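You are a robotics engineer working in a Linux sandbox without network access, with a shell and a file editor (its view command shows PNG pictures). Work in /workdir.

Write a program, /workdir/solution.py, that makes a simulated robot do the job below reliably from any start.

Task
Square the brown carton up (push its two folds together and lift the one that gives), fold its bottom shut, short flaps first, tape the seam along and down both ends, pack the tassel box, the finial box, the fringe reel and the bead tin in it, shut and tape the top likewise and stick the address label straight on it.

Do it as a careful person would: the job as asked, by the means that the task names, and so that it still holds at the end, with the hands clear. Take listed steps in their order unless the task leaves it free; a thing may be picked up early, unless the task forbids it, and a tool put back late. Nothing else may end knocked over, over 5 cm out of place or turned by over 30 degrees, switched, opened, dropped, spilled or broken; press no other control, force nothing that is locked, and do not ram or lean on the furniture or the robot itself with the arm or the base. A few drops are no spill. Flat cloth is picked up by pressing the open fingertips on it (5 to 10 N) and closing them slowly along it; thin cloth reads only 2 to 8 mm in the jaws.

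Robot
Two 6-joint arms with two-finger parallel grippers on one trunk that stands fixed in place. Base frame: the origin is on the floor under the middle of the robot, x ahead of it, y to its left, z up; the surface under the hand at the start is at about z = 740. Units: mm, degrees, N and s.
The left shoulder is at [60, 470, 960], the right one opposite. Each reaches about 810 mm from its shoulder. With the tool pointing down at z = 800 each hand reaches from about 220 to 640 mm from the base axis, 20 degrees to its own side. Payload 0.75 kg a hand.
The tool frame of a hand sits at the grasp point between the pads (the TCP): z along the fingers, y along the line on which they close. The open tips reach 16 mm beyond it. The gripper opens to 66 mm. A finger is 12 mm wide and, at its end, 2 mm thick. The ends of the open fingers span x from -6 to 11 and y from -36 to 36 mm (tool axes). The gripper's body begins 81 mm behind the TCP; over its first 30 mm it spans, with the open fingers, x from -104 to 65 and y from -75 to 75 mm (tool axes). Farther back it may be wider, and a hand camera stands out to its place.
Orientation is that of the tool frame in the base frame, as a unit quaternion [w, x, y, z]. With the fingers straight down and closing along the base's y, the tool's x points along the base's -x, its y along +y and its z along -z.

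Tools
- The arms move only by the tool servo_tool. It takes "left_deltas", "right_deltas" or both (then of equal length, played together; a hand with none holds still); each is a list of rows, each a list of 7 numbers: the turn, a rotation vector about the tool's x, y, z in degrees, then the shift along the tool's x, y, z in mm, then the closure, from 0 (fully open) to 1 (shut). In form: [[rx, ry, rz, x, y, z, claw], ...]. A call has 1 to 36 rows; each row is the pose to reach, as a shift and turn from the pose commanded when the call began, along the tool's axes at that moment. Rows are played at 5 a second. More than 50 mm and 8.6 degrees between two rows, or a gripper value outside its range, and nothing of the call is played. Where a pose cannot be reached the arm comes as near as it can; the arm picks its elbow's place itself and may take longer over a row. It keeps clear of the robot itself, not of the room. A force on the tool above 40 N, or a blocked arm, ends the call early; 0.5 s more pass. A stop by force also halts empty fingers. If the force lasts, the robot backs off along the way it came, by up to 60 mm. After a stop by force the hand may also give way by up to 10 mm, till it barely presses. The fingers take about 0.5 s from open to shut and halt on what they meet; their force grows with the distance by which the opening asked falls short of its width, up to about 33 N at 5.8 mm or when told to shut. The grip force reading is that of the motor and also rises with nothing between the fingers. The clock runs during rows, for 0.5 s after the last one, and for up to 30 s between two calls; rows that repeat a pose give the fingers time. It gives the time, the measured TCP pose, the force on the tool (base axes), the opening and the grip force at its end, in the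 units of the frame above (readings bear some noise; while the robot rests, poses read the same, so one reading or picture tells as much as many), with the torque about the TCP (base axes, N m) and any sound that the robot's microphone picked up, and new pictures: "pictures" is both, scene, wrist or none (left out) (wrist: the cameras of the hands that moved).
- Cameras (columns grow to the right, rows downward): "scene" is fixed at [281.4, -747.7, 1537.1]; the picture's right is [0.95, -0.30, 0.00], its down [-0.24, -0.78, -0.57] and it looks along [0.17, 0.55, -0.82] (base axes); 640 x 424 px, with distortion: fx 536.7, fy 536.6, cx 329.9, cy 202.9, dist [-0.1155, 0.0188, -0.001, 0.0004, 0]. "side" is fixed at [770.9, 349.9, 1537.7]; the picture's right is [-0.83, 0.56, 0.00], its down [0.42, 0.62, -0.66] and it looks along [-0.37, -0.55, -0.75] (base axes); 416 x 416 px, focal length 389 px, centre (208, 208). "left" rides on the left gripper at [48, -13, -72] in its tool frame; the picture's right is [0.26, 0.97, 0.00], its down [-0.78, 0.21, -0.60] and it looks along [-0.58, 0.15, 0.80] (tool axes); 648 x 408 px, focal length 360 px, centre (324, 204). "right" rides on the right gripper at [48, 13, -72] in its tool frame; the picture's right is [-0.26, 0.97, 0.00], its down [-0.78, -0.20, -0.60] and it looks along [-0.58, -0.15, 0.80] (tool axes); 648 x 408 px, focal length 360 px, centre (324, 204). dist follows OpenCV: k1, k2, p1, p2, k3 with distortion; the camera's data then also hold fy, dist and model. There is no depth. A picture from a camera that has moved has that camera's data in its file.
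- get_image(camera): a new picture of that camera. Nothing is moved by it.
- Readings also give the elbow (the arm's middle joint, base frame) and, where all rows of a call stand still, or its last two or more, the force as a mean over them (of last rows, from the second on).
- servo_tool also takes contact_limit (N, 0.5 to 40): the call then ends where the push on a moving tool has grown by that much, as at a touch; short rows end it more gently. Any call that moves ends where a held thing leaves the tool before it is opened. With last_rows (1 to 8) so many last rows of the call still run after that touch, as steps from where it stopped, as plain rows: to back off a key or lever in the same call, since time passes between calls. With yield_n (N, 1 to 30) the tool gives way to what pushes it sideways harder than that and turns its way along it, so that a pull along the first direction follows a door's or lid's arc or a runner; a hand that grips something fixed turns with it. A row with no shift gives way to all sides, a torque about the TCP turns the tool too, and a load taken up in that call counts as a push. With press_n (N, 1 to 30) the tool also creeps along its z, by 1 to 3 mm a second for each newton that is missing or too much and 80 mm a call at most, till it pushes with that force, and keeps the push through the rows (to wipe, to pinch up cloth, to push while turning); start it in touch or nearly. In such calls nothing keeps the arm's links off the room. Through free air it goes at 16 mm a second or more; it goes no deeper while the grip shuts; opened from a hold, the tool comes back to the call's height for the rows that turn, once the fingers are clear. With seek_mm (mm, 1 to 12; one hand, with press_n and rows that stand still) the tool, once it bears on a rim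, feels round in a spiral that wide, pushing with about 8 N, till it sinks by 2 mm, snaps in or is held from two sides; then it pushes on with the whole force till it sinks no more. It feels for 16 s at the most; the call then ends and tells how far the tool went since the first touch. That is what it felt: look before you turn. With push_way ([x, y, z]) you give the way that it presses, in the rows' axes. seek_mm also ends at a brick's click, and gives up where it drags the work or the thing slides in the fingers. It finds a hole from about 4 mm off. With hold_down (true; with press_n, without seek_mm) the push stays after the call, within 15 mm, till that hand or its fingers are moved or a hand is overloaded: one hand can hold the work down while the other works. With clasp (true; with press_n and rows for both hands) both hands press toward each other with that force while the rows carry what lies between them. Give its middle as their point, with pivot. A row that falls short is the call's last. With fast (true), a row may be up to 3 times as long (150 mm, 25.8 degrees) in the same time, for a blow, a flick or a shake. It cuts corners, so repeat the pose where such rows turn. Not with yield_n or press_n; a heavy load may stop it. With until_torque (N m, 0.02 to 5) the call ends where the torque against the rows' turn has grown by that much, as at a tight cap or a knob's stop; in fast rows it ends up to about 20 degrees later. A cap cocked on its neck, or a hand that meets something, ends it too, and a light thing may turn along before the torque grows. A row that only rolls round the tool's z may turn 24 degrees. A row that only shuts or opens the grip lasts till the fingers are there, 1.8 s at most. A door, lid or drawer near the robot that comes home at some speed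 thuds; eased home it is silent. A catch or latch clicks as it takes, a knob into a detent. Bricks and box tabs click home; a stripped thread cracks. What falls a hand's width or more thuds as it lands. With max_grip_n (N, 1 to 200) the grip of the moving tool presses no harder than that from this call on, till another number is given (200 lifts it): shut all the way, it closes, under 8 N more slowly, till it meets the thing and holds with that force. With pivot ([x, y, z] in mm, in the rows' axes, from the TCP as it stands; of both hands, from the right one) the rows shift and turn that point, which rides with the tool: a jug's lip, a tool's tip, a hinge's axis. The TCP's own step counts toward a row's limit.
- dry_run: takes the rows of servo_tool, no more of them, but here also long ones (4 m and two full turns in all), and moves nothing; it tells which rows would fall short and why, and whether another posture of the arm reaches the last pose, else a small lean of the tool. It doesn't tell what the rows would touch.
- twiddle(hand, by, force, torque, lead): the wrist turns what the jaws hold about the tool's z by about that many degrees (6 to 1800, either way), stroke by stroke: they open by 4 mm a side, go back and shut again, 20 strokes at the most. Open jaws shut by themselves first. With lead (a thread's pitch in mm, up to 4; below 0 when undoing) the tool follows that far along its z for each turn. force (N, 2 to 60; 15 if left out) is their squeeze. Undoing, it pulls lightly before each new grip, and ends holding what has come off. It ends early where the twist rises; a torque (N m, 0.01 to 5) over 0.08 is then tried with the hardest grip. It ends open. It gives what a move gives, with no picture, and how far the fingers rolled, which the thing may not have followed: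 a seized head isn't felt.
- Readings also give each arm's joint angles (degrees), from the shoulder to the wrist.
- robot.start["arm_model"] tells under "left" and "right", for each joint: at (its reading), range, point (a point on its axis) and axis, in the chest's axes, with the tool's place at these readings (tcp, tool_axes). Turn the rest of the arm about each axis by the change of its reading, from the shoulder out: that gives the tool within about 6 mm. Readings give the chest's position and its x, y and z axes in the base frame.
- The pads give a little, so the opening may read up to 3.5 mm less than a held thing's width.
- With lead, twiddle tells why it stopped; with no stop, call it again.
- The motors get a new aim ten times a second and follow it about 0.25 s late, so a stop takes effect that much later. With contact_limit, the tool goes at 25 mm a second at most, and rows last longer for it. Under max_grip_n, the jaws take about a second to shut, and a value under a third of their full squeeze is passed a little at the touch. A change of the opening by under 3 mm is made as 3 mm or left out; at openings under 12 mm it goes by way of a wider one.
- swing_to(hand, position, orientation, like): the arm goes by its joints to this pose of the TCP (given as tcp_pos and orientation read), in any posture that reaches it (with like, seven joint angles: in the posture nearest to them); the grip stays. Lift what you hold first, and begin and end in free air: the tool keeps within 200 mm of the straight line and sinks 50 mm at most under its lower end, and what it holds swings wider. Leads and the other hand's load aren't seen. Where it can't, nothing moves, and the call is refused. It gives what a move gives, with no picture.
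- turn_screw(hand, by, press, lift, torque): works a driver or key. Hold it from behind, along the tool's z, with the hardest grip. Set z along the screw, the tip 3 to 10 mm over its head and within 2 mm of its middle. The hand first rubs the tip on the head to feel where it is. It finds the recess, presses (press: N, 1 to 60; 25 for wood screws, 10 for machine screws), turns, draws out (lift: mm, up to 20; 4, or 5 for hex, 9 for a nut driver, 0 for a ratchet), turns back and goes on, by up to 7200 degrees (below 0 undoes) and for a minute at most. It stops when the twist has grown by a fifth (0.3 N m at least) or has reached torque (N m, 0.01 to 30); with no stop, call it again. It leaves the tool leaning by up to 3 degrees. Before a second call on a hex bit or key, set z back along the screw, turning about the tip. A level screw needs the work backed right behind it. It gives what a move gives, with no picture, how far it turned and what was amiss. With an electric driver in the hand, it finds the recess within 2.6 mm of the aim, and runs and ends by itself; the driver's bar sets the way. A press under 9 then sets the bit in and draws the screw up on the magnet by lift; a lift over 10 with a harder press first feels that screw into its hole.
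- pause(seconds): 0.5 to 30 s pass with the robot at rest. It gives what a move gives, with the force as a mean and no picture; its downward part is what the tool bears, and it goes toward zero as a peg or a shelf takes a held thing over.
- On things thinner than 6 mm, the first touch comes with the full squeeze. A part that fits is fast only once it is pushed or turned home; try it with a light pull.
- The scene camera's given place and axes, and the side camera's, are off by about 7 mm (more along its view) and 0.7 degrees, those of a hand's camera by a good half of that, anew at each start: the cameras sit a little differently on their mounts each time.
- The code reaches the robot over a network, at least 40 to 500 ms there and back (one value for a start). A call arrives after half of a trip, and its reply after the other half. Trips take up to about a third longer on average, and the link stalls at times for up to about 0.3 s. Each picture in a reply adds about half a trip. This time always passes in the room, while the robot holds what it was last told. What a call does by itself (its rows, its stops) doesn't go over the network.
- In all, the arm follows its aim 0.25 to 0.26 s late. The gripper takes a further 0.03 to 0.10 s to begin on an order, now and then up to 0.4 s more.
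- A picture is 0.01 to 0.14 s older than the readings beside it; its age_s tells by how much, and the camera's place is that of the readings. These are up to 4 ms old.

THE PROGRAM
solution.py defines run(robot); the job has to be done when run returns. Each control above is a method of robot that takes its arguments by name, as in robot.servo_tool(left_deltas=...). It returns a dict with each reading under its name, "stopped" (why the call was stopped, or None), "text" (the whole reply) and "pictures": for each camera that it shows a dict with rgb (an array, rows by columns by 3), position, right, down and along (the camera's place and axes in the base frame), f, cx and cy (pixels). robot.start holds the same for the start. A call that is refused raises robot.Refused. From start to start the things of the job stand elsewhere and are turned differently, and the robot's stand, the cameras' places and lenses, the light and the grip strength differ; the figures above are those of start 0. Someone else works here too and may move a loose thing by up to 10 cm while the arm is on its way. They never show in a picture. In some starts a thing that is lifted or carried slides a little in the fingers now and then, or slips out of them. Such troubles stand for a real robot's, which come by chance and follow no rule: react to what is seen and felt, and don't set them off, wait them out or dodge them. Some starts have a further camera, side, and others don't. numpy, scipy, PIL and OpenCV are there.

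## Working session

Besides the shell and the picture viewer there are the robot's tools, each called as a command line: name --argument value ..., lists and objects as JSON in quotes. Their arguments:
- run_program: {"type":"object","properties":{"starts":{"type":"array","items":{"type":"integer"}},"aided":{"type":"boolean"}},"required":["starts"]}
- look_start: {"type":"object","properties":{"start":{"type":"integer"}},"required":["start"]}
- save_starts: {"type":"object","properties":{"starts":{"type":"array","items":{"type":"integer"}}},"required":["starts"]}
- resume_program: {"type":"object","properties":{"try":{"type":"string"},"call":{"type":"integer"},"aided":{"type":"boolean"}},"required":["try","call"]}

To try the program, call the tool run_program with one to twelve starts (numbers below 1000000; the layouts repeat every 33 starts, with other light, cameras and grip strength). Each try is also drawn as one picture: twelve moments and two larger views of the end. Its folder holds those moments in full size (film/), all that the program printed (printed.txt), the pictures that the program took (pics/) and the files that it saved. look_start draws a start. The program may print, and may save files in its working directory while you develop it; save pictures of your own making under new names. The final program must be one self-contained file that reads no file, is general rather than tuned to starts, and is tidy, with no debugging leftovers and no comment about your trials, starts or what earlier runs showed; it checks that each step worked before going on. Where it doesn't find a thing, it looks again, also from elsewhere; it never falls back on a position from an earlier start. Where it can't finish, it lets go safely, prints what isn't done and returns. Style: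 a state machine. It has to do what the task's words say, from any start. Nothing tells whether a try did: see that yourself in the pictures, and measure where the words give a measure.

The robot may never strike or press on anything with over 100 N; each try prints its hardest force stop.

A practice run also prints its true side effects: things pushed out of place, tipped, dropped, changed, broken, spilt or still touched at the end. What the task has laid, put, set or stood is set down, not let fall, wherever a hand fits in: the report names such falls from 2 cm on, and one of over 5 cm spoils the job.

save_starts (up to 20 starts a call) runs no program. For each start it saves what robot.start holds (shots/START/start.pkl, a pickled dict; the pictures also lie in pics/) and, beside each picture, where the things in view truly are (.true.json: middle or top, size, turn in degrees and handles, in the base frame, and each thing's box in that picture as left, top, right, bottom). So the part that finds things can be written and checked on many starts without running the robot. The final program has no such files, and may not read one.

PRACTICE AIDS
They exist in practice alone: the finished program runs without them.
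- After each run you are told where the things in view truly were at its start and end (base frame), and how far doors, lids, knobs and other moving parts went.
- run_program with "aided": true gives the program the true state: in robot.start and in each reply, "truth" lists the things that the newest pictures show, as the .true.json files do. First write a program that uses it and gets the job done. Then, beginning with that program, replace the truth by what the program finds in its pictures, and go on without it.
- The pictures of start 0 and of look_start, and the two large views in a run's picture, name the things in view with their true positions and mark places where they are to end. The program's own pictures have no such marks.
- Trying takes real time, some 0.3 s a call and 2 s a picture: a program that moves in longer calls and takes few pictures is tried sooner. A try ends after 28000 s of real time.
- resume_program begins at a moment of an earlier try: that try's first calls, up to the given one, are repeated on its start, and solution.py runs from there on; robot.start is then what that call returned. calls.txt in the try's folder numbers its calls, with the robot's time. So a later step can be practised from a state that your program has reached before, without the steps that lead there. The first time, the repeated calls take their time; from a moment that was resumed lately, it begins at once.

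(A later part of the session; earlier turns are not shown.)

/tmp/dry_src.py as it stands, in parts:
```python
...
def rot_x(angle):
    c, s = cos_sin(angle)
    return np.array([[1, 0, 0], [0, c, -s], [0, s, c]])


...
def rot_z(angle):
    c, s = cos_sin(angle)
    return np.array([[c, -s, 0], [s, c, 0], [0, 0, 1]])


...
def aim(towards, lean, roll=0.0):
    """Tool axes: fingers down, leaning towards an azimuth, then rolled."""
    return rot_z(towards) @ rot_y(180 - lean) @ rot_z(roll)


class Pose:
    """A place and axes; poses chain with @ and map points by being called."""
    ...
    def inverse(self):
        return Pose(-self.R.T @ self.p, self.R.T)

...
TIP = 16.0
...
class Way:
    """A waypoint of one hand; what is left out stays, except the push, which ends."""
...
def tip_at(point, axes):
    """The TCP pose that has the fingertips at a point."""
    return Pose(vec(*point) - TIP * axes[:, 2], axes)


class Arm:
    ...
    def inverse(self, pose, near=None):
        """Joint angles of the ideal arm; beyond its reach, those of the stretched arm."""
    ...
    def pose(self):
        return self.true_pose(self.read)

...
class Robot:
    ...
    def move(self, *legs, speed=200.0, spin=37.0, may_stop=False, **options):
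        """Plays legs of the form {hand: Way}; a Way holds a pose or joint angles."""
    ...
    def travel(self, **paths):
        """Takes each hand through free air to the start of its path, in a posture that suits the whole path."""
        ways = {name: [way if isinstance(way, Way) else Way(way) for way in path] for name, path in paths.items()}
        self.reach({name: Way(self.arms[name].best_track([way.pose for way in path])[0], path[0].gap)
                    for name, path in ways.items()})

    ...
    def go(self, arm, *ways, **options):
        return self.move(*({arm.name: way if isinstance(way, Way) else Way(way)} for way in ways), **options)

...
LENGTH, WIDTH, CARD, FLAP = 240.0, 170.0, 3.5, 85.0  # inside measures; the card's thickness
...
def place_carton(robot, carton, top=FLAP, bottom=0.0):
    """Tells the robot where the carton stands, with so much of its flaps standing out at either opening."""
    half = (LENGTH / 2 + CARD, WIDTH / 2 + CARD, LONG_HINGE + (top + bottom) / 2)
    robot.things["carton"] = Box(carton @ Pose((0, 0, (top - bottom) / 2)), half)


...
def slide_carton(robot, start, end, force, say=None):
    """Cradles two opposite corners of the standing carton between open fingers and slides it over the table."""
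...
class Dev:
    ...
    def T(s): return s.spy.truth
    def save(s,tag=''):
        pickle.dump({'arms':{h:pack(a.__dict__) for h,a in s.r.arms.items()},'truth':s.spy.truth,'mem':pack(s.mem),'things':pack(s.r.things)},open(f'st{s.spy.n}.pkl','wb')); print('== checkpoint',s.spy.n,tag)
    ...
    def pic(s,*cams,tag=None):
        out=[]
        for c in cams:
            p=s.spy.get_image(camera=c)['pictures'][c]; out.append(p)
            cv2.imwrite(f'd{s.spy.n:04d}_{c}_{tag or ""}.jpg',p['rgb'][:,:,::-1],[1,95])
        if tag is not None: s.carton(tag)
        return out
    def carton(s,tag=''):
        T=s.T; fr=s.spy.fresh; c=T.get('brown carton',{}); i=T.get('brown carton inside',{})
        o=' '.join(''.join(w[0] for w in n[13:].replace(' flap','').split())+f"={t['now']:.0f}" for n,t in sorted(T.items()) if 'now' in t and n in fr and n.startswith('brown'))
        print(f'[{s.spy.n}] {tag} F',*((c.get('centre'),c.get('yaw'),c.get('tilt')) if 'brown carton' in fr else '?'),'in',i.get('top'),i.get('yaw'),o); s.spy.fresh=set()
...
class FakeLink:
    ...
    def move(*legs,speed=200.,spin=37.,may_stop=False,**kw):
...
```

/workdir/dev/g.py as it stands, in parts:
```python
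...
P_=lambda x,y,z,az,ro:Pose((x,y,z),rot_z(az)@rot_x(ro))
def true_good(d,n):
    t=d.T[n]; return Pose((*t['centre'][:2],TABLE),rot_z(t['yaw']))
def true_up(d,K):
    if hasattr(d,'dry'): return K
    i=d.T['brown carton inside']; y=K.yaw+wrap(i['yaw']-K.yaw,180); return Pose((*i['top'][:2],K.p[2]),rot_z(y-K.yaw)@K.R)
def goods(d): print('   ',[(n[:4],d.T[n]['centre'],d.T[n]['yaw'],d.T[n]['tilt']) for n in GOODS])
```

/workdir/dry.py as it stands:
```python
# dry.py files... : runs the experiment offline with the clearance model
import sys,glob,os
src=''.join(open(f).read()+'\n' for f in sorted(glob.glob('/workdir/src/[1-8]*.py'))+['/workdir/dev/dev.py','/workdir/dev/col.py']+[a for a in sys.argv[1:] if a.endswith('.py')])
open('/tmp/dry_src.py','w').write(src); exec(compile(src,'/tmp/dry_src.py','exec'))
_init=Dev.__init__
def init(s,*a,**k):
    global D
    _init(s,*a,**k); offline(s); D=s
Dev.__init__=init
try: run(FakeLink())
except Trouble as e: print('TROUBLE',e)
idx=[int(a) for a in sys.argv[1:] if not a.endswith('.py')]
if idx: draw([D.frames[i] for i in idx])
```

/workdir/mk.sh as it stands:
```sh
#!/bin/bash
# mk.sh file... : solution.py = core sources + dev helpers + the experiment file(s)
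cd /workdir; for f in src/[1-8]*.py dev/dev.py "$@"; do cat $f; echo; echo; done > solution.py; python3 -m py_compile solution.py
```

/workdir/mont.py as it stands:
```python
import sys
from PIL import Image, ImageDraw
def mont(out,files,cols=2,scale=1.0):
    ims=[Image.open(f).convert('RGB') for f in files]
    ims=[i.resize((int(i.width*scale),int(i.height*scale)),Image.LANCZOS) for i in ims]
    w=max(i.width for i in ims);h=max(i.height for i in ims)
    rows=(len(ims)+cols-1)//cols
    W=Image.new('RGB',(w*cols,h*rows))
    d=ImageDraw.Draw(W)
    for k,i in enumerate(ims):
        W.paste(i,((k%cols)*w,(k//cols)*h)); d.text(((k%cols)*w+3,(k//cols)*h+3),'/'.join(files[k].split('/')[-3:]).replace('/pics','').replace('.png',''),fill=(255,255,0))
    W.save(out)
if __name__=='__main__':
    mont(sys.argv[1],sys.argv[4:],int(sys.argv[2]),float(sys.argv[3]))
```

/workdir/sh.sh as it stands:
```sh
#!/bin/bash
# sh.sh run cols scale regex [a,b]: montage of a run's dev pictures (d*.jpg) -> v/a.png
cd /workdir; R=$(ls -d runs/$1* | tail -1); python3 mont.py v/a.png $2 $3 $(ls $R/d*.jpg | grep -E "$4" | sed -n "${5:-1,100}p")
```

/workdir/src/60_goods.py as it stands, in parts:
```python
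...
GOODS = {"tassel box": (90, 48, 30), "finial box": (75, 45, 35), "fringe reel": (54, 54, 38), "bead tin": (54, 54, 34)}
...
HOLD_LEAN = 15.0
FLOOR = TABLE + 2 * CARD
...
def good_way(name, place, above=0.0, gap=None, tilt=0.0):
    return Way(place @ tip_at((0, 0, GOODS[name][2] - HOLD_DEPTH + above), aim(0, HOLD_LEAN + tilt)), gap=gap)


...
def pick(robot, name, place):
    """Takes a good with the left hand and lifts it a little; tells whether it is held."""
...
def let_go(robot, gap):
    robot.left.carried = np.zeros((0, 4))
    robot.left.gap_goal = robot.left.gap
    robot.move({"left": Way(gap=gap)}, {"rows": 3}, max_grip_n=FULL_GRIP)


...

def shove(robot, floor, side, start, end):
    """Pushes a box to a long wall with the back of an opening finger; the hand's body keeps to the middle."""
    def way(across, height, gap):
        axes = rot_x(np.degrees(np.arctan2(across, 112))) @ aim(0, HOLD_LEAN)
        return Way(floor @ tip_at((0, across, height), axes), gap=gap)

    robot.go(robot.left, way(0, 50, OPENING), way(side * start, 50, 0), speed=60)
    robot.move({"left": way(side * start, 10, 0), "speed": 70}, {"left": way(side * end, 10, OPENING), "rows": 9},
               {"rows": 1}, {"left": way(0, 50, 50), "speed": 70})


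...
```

resume_program --try "045_start18" --call 213 --aided true

```text
start 18: the program crashed; ended at 600 s after 57 calls; force stops 1, the hardest at 40 N; side effects: order fringe is still touched; order back top is still touched; picture: runs/049_start18/film.png
truly, at the start (base frame, mm): brown carton middle [435.0, -115.0, 742.0], turned -90.0 degrees; tassel box middle [305.0, 103.0, 755.0], turned 164.0 degrees; brown carton inside top [390.0, -115.0, 828.0], turned -90.0 degrees; finial box middle [437.0, 223.0, 757.0], turned -154.0 degrees; fringe reel middle [431.0, 52.0, 759.0], turned 13.0 degrees; bead tin middle [343.0, 252.0, 757.0], turned -142.0 degrees; address label middle [540.0, 130.0, 815.0], turned -90.0 degrees; brown carton front bottom flap middle [341.0, -115.0, 742.0], turned to 0.0 degrees (shut 90.0, open 0.0); brown carton left wall middle [435.0, -80.0, 749.0], turned to 2.0 degrees (shut 90.0, open 0.0); brown carton left bottom flap middle [345.0, -80.0, 749.0], turned to 0.0 degrees (shut 90.0, open 0.0); brown carton back wall middle [435.0, -285.0, 752.0], turned to 178.0 degrees (shut 90.0, open 0.0); brown carton back bottom flap middle [341.0, -285.0, 752.0], turned to 0.0 degrees (shut 90.0, open 0.0); brown carton left top flap middle [525.0, -80.0, 749.0], turned to 0.0 degrees (shut 90.0, open 0.0); brown carton front top flap middle [529.0, -115.0, 742.0], turned to 0.0 degrees (shut 90.0, open 0.0); brown carton back top flap middle [529.0, -285.0, 752.0], turned to 0.0 degrees (shut 90.0, open 0.0); label feeder middle [566.0, 130.0, 777.0], turned -90.0 degrees
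truly, at the end (base frame, mm): brown carton middle [456.0, -52.0, 792.0], turned -65.0 degrees; tassel box middle [435.0, -68.0, 762.0], turned -65.0 degrees; finial box middle [322.0, -117.0, 763.0], turned 115.0 degrees; fringe reel middle [363.0, -95.0, 861.0], turned 53.0 degrees; bead tin middle [343.0, 252.0, 757.0], turned -142.0 degrees; address label middle [540.0, 130.0, 815.0], turned -90.0 degrees; brown carton back top flap middle [300.0, -130.0, 886.0], turned to -1.3 degrees (shut 90.0, open 0.0); brown carton back wall middle [301.0, -130.0, 792.0], turned to 91.6 degrees (shut 90.0, open 0.0); brown carton front top flap middle [456.0, -53.0, 886.0], turned to 1.0 degrees (shut 90.0, open 0.0); brown carton left top flap middle [327.0, 19.0, 882.0], turned to -0.0 degrees (shut 90.0, open 0.0); brown carton back bottom flap middle [340.0, -112.0, 742.0], turned to 90.2 degrees (shut 90.0, open 0.0); brown carton right top flap middle [430.0, -201.0, 882.0], turned to 0.0 degrees (shut 90.0, open 0.0); brown carton left wall middle [327.0, 19.0, 792.0], turned to 88.4 degrees (shut 90.0, open 0.0); brown carton front bottom flap middle [417.0, -71.0, 742.0], turned to 90.2 degrees (shut 90.0, open 0.0); brown carton left bottom flap middle [346.0, -19.0, 746.0], turned to 89.9 degrees (shut 90.0, open 0.0); brown carton right bottom flap middle [411.0, -163.0, 746.0], turned to 89.9 degrees (shut 90.0, open 0.0)
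truly, parts that move: brown carton front bottom flap turns from 90 (shut) to 0 (open) degrees: 0 at the start, 0 to 90.3 on the way, 90.2 at the end; brown carton left wall turns from 90 (shut) to 0 (open) degrees: 2 at the start, 2 to 88.4 on the way, 88.4 at the end; brown carton left bottom flap turns from 90 (shut) to 0 (open) degrees: 0 at the start, 0 to 90 on the way, 89.9 at the end; brown carton back wall turns from 90 (shut) to 0 (open) degrees: 178 at the start, 91.6 to 178 on the way, 91.6 at the end; brown carton back bottom flap turns from 90 (shut) to 0 (open) degrees: 0 at the start, 0 to 90.3 on the way, 90.2 at the end; brown carton left top flap turns from 90 (shut) to 0 (open) degrees: 0 at the start, 0 to 0 on the way, -0 at the end; brown carton front top flap turns from 90 (shut) to 0 (open) degrees: 0 at the start, 0 to 1.2 on the way, 1 at the end; brown carton back top flap turns from 90 (shut) to 0 (open) degrees: 0 at the start, -1.5 to 2.2 on the way, -1.3 at the end
 50.9 814.3] err [-2.1 -2.  -0.7] [-0.1 -0.  -0.8] F [ 9.4 -3.9 -6.9] gap 66.0 j [  36   35  110  100   45 -139]
[232]  r tip [ 350.5 -203.4  815.6] err [ 0.5 -0.6  0.6] [ 0.3 -0.  -0.2] F [-6.6 -2.9  3. ] gap 65.8 j [ 17  26 132 -88 -56  27]
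[233] -4 F [439.0, -40.0, 792.0] -67.0 90 in [359.0, -74.0, 748.0] -67.0 bt=1 bw=92 ft=1 lb=90 lt=-0 lw=88 rb=90 rt=0 rw=88
[235] slid F [439.0, -40.0, 792.0] -67.0 90 in [359.0, -73.0, 748.0] -67.0 bt=1 bw=92 ft=1 lb=90 lt=-0 lw=88 rb=90 rt=0 rw=88
== checkpoint 235 
tassel box True 46.9
[251] tass F [443.0, -39.0, 792.0] -67.0 90 in [363.0, -73.0, 748.0] -67.0 bb=90 bt=-2 bw=92 fb=90 ft=1 lt=-0 lw=88 rt=0 rw=88
    [('tass', [415.0, -55.0, 762.0], -75.0, 0), ('fini', [437.0, 223.0, 757.0], -154.0, 0), ('frin', [416.0, 369.0, 759.0], 60.0, 0), ('bead', [343.0, 252.0, 757.0], -142.0, 0)]
== checkpoint 251 
finial box True 44.4
[264] fini F [450.0, -37.0, 792.0] -66.0 90 in [371.0, -72.0, 748.0] -66.0 bb=90 bt=-2 bw=92 fb=90 ft=1 lb=90 lt=-0 lw=88 rt=0 rw=88
    [('tass', [429.0, -52.0, 762.0], -66.0, 0), ('fini', [314.0, -99.0, 763.0], 114.0, 3), ('frin', [416.0, 369.0, 759.0], 60.0, 0), ('bead', [343.0, 252.0, 757.0], -142.0, 0)]
== checkpoint 264 
fringe reel True 49.1
   ! 270 servo_tool ['stopped in row 12 (left hand): the force on the tool passed its limit at 40 N (the readings are from after the stop); the commanded pose is now the measured one']
Traceback (most recent call last):
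  File "solution.py", line 966, in run
    print(n,pick(r,n,true_good(d,n)),L.gap); stow(r,n,E); d.pic('side','left',tag=n[:4]); goods(d); d.save()
                                             ~~~~^^^^^^^
  File "solution.py", line 821, in stow
    robot.go(arm, *column[1:], speed=90)
    ~~~~~~~~^^^^^^^^^^^^^^^^^^^^^^^^^^^^
  File "solution.py", line 480, in go
    return self.move(*({arm.name: way if isinstance(way, Way) else Way(way)} for way in ways), **options)
           ~~~~~~~~~^^^^^^^^^^^^^^^^^^^^^^^^^^^^^^^^^^^^^^^^^^^^^^^^^^^^^^^^^^^^^^^^^^^^^^^^^^^^^^^^^^^^^
  File "solution.py", line 408, in move
    raise Trouble(reply["stopped"])
<run_path>.Trouble: stopped in row 12 (left hand): the force on the tool passed its limit at 40 N (the readings are from after the stop); the commanded pose is now the measured one
```

```bash
cd /workdir; rm -f v/a.png; ./sh.sh 049 5 0.6 "side|left"
```

```text
(no output)
```

View /workdir/v/a.png

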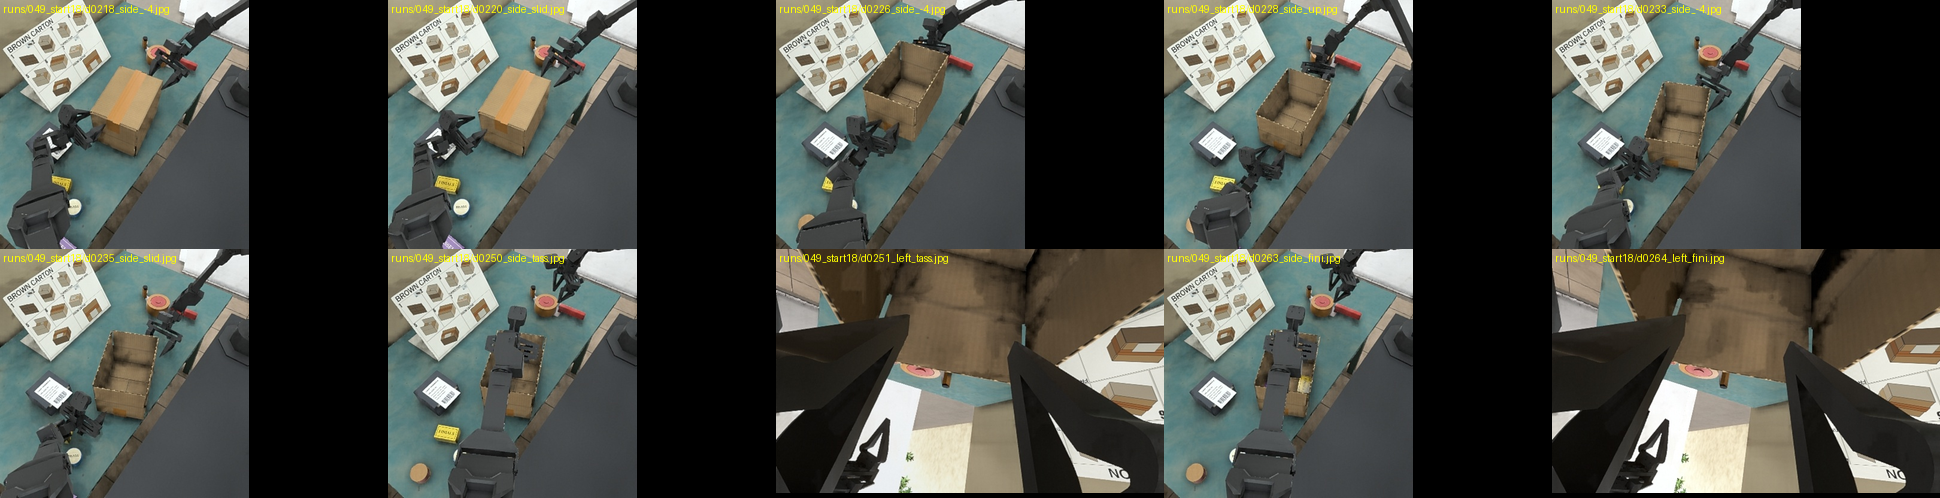

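```bash
cd /workdir; head -12 runs/049_start18/printed.txt | cut -c1-170
python3 - <<'E'
s=open('src/60_goods.py').read()
i=s.index('def shove(')
s=s[:i]+'''def shove(robot, floor, side, start, end, gap, say):
    """Pushes a box to a long wall with the back of an opening finger; the hand's body keeps to the middle."""
    def way(across, height, gap):
        axes = rot_x(np.degrees(np.arctan2(across, 112))) @ aim(0, HOLD_LEAN)
        return Way(floor @ tip_at((0, side * across, height), rot_z(0) @ axes if side > 0 else rot_x(-2 * np.degrees(np.arctan2(across, 112))) @ axes), gap=gap)

    robot.go(robot.left, way(0, 50, None), way(start, 50, 0), speed=60); say('over')
    robot.move({"left": way(start, 12, 0), "speed": 70}); say('down')
    robot.move({"left": way((start + end) / 2, 12, gap / 2), "rows": 5}); say('half')
    robot.move({"left": way(end, 12, gap), "rows": 5}, {"rows": 1}); say('pushed')
    robot.move({"left": way(0, 50, 40), "speed": 70})


def stow(robot, name, carton, say):
    """Sets the good that is held into the carton.

    The boxes go along the long walls and the round goods on one another between them,
    which leaves the short flaps room to be bent down inside.
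    """
    arm = robot.left
    floor = Pose((*carton.p[:2], FLOOR), rot_z(carton.yaw + 180))
    length, width, _ = GOODS[name]
    side = {"tassel box": 1, "finial box": -1}.get(name, 0)
    level = {"fringe reel": -CARD, "bead tin": GOODS["fringe reel"][2] - CARD}.get(name, 0)
    place = floor @ Pose((0, 5 * side if side else -1.5, level))
    column = [good_way(name, place, above, tilt=above * 0.07) for above in np.linspace(215 - level, 12, 5)]
    robot.travel(left=column)
    robot.go(arm, *column[1:], speed=90); say('in')
    robot.go(arm, good_way(name, place, -2), speed=30); say('set')
    let_go(robot, arm.gap + 12); say('open')
    if side:
        shove(robot, floor, side, 5 - width / 2 - 10, WIDTH / 2 - width - 34, 52, say)
    robot.go(arm, *(Way(way.pose) for way in column[-2::-1]), speed=120); say('out')
'''
open('src/60_goods.py','w').write(s)
E
cat > dev/e3.py <<'E'
def run(robot):
    d=Dev(robot,state=(49,235)); r=d.r; L,R=r.left,r.right; E=d.mem['K']=true_up(d,d.mem['K']); place_carton(r,E)
    def say(t):
        if hasattr(d,'dry'): return
        d.pic('side',tag=None); F=Pose((*E.p[:2],747),rot_z(E.yaw+180)).inverse(); i=d.T['brown carton inside']
        print(d.spy.n,t,'tip',F(L.pose((0,0,TIP))),'rail',F(L.pose((0,0,-96))),'gap',L.gap,'cart',F(i['top'])[:2],i['yaw'],*[f"{n[:4]} {F(d.T[n]['centre'])} {d.T[n]['yaw']:.0f} {d.T[n]['tilt']}" for n in GOODS if d.T[n]['centre'][1]<100 and n in d.spy.fresh]); d.spy.fresh=set()
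    r.travel(right=[tip_at((400,-400,950),aim(45,20))])
    for n in GOODS:
        print(n,pick(r,n,true_good(d,n)),L.gap); stow(r,n,E,say if 'box' in n else lambda t:say(t) if t in('set','out') else 0); d.save(); E=d.mem['K']=true_up(d,E); place_carton(r,E)
    d.pic('side','left',tag='packed')
    d.mem['held']=1; P=P_(400,-140,793,131,0); slide_carton(r,E,P,4); d.pic('side',tag='slid'); goods(d); d.mem['K']=E=true_up(d,P); place_carton(r,E); d.save()
E
python3 dry.py dev/g.py dev/e3.py | tail -3; ./mk.sh dev/g.py dev/e3.py
```

```text
{'left': (15, 0), 'right': (32, 0)} [np.float64(15.94409491820978), np.float64(16.178863863697075)]
[217]  l tip [435.  -11.2 899.3] err [-3.  -2.2  1.2] [-0.1  0.2  0. ] F [-10.3   7.9   2.2] gap 66.0 j [ 33  46  79 -89 -63  57]
[217]  r tip [ 363.7 -252.   899.6] err [2.1 0.6 1.5] [ 0.  -0.2  0.1] F [ 7.9 -1.8 -2.6] gap 65.8 j [   9    5  139   84   51 -136]
[218] -4 F [312.0, -147.0, 877.0] -78.0 90 in [397.0, -129.0, 922.0] -78.0 bb=90 bt=2 bw=92 fb=90 lb=90 lt=-0 lw=88 rb=90 rt=0 rw=88
[220] slid F [312.0, -146.0, 876.0] -79.0 90 in [397.0, -129.0, 921.0] -79.0 bb=90 bw=92 fb=90 lb=90 lt=-0 lw=88 rb=90 rt=0 rw=88
== checkpoint 220 
{'left': (0, 20), 'right': (0, 10)} [np.float64(15.795935845420626), np.float64(15.800924602822166)]
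[225]  l tip [367.3  -6.1 947.7] err [ 3.7  1.2 -2.3] [-0.   0.4  0. ] F [ 8.   1.7 -5.8] gap 66.0 j [  42   26  111  124   51 -124]
[225]  r tip [ 407.6 -251.3  951.3] err [0.7 1.2 1.1] [0.6 0.4 0. ] F [11.3 -6.2 -4.7] gap 65.8 j [   2   25  112   74   88 -126]
[226] -4 F [470.0, -114.0, 919.0] -81.0 90 in [397.0, -129.0, 921.0] -79.0 bb=90 bw=92 fb=90 ft=1 lb=90 lt=-0 lw=88 rb=90 rt=0 rw=88
[228] up F [470.0, -115.0, 792.0] -81.0 90 in [385.0, -128.0, 748.0] -81.0 bb=90 bw=92 fb=90 lb=90 lt=-0 lw=88 rb=90 rt=0 rw=88
== checkpoint 228 
~288 rows 16 room {'l': 37, 'l5': 13, 'r': 44, 'r5': 15} 
~289 rows 22 room {'l': 35, 'l5': 25, 'r': 27, 'r5': 56} 
    [('tass', [300.0, 361.0, 755.0], -180.0, 0), ('fini', [437.0, 223.0, 757.0], -154.0, 0), ('frin', [416.0, 369.0, 759.0], 60.0, 0), ('bead', [343.0, 252.0, 757.0], -142.0, 0)]
```

resume_program --try "049_start18" --call 235 --aided true

```text
start 18: the program ran to its end; ended at 654 s after 76 calls; force stops 0; side effects: none; picture: runs/050_start18/film.png
truly, at the start (base frame, mm): brown carton middle [435.0, -115.0, 742.0], turned -90.0 degrees; tassel box middle [305.0, 103.0, 755.0], turned 164.0 degrees; brown carton inside top [390.0, -115.0, 828.0], turned -90.0 degrees; finial box middle [437.0, 223.0, 757.0], turned -154.0 degrees; fringe reel middle [431.0, 52.0, 759.0], turned 13.0 degrees; bead tin middle [343.0, 252.0, 757.0], turned -142.0 degrees; address label middle [540.0, 130.0, 815.0], turned -90.0 degrees; brown carton front bottom flap middle [341.0, -115.0, 742.0], turned to 0.0 degrees (shut 90.0, open 0.0); brown carton left wall middle [435.0, -80.0, 749.0], turned to 2.0 degrees (shut 90.0, open 0.0); brown carton left bottom flap middle [345.0, -80.0, 749.0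], turned to 0.0 degrees (shut 90.0, open 0.0); brown carton back wall middle [435.0, -285.0, 752.0], turned to 178.0 degrees (shut 90.0, open 0.0); brown carton back bottom flap middle [341.0, -285.0, 752.0], turned to 0.0 degrees (shut 90.0, open 0.0); brown carton left top flap middle [525.0, -80.0, 749.0], turned to 0.0 degrees (shut 90.0, open 0.0); brown carton front top flap middle [529.0, -115.0, 742.0], turned to 0.0 degrees (shut 90.0, open 0.0); brown carton back top flap middle [529.0, -285.0, 752.0], turned to 0.0 degrees (shut 90.0, open 0.0); label feeder middle [566.0, 130.0, 777.0], turned -90.0 degrees
truly, at the end (base frame, mm): brown carton middle [463.0, -81.0, 792.0], turned -49.0 degrees; tassel box middle [441.0, -102.0, 762.0], turned -50.0 degrees; brown carton inside top [398.0, -138.0, 748.0], turned -49.0 degrees; finial box middle [355.0, -173.0, 763.0], turned 131.0 degrees; fringe reel middle [400.0, -140.0, 763.0], turned 70.0 degrees; bead tin middle [397.0, -140.0, 799.0], turned -124.0 degrees; address label middle [540.0, 130.0, 815.0], turned -90.0 degrees; brown carton left wall middle [319.0, -48.0, 792.0], turned to 88.4 degrees (shut 90.0, open 0.0); brown carton right wall middle [479.0, -232.0, 792.0], turned to 88.4 degrees (shut 90.0, open 0.0); brown carton right top flap middle [480.0, -232.0, 882.0], turned to 0.0 degrees (shut 90.0, open 0.0); brown carton left top flap middle [319.0, -48.0, 882.0], turned to -0.0 degrees (shut 90.0, open 0.0); brown carton right bottom flap middle [450.0, -200.0, 746.0], turned to 89.8 degrees (shut 90.0, open 0.0); brown carton back wall middle [335.0, -199.0, 792.0], turned to 91.6 degrees (shut 90.0, open 0.0); brown carton back top flap middle [335.0, -199.0, 886.0], turned to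 -1.1 degrees (shut 90.0, open 0.0); brown carton front top flap middle [463.0, -82.0, 886.0], turned to 1.0 degrees (shut 90.0, open 0.0); brown carton back bottom flap middle [368.0, -170.0, 742.0], turned to 90.1 degrees (shut 90.0, open 0.0)
truly, parts that move: brown carton front bottom flap turns from 90 (shut) to 0 (open) degrees: 0 at the start, 0 to 90.3 on the way, 90.1 at the end; brown carton left wall turns from 90 (shut) to 0 (open) degrees: 2 at the start, 2 to 88.4 on the way, 88.4 at the end; brown carton left bottom flap turns from 90 (shut) to 0 (open) degrees: 0 at the start, 0 to 90 on the way, 89.8 at the end; brown carton back wall turns from 90 (shut) to 0 (open) degrees: 178 at the start, 91.6 to 178 on the way, 91.6 at the end; brown carton back bottom flap turns from 90 (shut) to 0 (open) degrees: 0 at the start, 0 to 90.3 on the way, 90.1 at the end; brown carton left top flap turns from 90 (shut) to 0 (open) degrees: 0 at the start, 0 to 0 on the way, -0 at the end; brown carton front top flap turns from 90 (shut) to 0 (open) degrees: 0 at the start, 0 to 1.2 on the way, 1 at the end; brown carton back top flap turns from 90 (shut) to 0 (open) degrees: 0 at the start, -1.1 to 2.2 on the way, -1.1 at the end
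4.1] -67.0 tass [ 2.  61.1 15. ] -73 0
== checkpoint 260 
finial box True 44.4
267 in tip [-1.1 -3.3 20.3] rail [-31.4  -3.2 128.1] gap 44.4 cart [0. 0.] -67.0 tass [ 1.4 57.  15. ] -73 0 fini [ 0.7 -3.5 27. ] 113 1
269 set tip [-1.  -3.1  9.3] rail [-30.1  -3.5 117.5] gap 44.4 cart [0. 0.] -67.0 tass [ 1.4 57.  15. ] -73 0 fini [ 0.7 -3.5 17. ] 113 1
271 open tip [ 0.7 -3.7  9.2] rail [-29.1  -4.3 117.1] gap 56.3 cart [0. 0.] -67.0 tass [ 2.6 59.8 15. ] -71 0 fini [ 1.1 -2.6 16. ] 113 3
273 over tip [-0.6 27.4 45.1] rail [-28.7   2.1 150.6] gap 0.0 cart [0. 0.] -67.0 tass [ 2.6 59.8 15. ] -71 0 fini [ 1.1 -2.6 16. ] 113 3
275 down tip [ 3.2 31.8 25.1] rail [-27.6   5.1 129.4] gap 0.0 cart [0. 0.] -67.0 tass [ 2.6 59.8 15. ] -71 0 fini [ 1.1 -2.6 16. ] 113 3
277 half tip [ 4.5 22.2 25.2] rail [-27.1  10.2 132. ] gap 25.3 cart [0. 0.] -67.0 tass [ 3.2 63.8 15. ] -67 0 fini [  3.2 -23.1  16. ] 116 3
279 pushed tip [ 1.9  2.6 18.6] rail [-28.5   7.5 126.3] gap 51.5 cart [0. 0.] -67.0 tass [ 2.8 62.9 15. ] -67 0 fini [  4.3 -54.   16. ] 120 3
282 out tip [ -0.3  -6.4 220.9] rail [-55.5  -6.2 318.3] gap 39.6 cart [2.1 2.4] -67.0 tass [ 2.8 62.9 15. ] -67 0 fini [  4.3 -54.   16. ] 120 3
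== checkpoint 282 
fringe reel True 49.3
290 set tip [ 1.6  1.6 14.8] rail [-28.6   0.8 122.6] gap 49.1 cart [ 0.5 -1.3] -67.0 tass [ 1.6 60.1 15. ] -67 0 fini [  2.2 -56.3  16. ] 120 3 frin [ 3.9  1.6 20. ] 53 1
293 out tip [  0.6  -3.2 222.9] rail [-55.2  -2.9 320. ] gap 61.2 cart [-2.2 -0.1] -67.0 tass [-1.2 55.9 15. ] -67 0 fini [ -2.8 -55.3  16. ] 114 3 frin [ 0.9 -0.4 16. ] 53 0
== checkpoint 293 
bead tin True 49.9
301 set tip [-0.4 -1.8 43.4] rail [-29.7  -2.  151.5] gap 49.9 cart [0. 0.] -67.0 tass [ 1.  56.1 15. ] -67 0 fini [ -0.6 -55.2  16. ] 114 3 frin [ 3.2 -0.3 16. ] 53 0 bead [ 1.1 -2.6 52. ] -141 0
304 out tip [ -0.3  -3.5 221.8] rail [-52.1  -3.2 321.1] gap 61.8 cart [0. 0.] -67.0 tass [ 1.  56.1 15. ] -67 0 fini [ -0.6 -55.2  16. ] 114 3 frin [ 3.2 -0.3 16. ] 53 0 bead [ 1.5 -1.7 52. ] -141 0
== checkpoint 304 
[306] packed F [445.0, -37.0, 792.0] -67.0 90 in [365.0, -71.0, 748.0] -67.0 bb=90 bt=-1 bw=92 fb=90 ft=1 lt=-0 lw=88 rt=0 rw=88
[311] slid F [463.0, -81.0, 792.0] -49.0 90 in [398.0, -138.0, 748.0] -49.0 bt=-1 bw=92 ft=1 lb=90 lt=-0 lw=88 rb=90 rt=0 rw=88
    [('tass', [441.0, -102.0, 762.0], -50.0, 0), ('fini', [355.0, -173.0, 763.0], 131.0, 3), ('frin', [400.0, -140.0, 763.0], 70.0, 0), ('bead', [397.0, -140.0, 799.0], -124.0, 0)]
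== checkpoint 311
```

```bash
cd /workdir; wc -l src/*.py dev/*.py; cat mk.sh
```

```text
  130 src/10_geometry.py
  351 src/20_arms.py
  146 src/40_carton.py
   92 src/50_tape.py
  101 src/60_goods.py
   94 dev/col.py
   61 dev/dev.py
   18 dev/e1.py
   20 dev/e2.py
   11 dev/e3.py
   54 dev/g.py
 1078 total
#!/bin/bash
# mk.sh file... : solution.py = core sources + dev helpers + the experiment file(s)
cd /workdir; for f in src/[1-8]*.py dev/dev.py "$@"; do cat $f; echo; echo; done > solution.py; python3 -m py_compile solution.py
```

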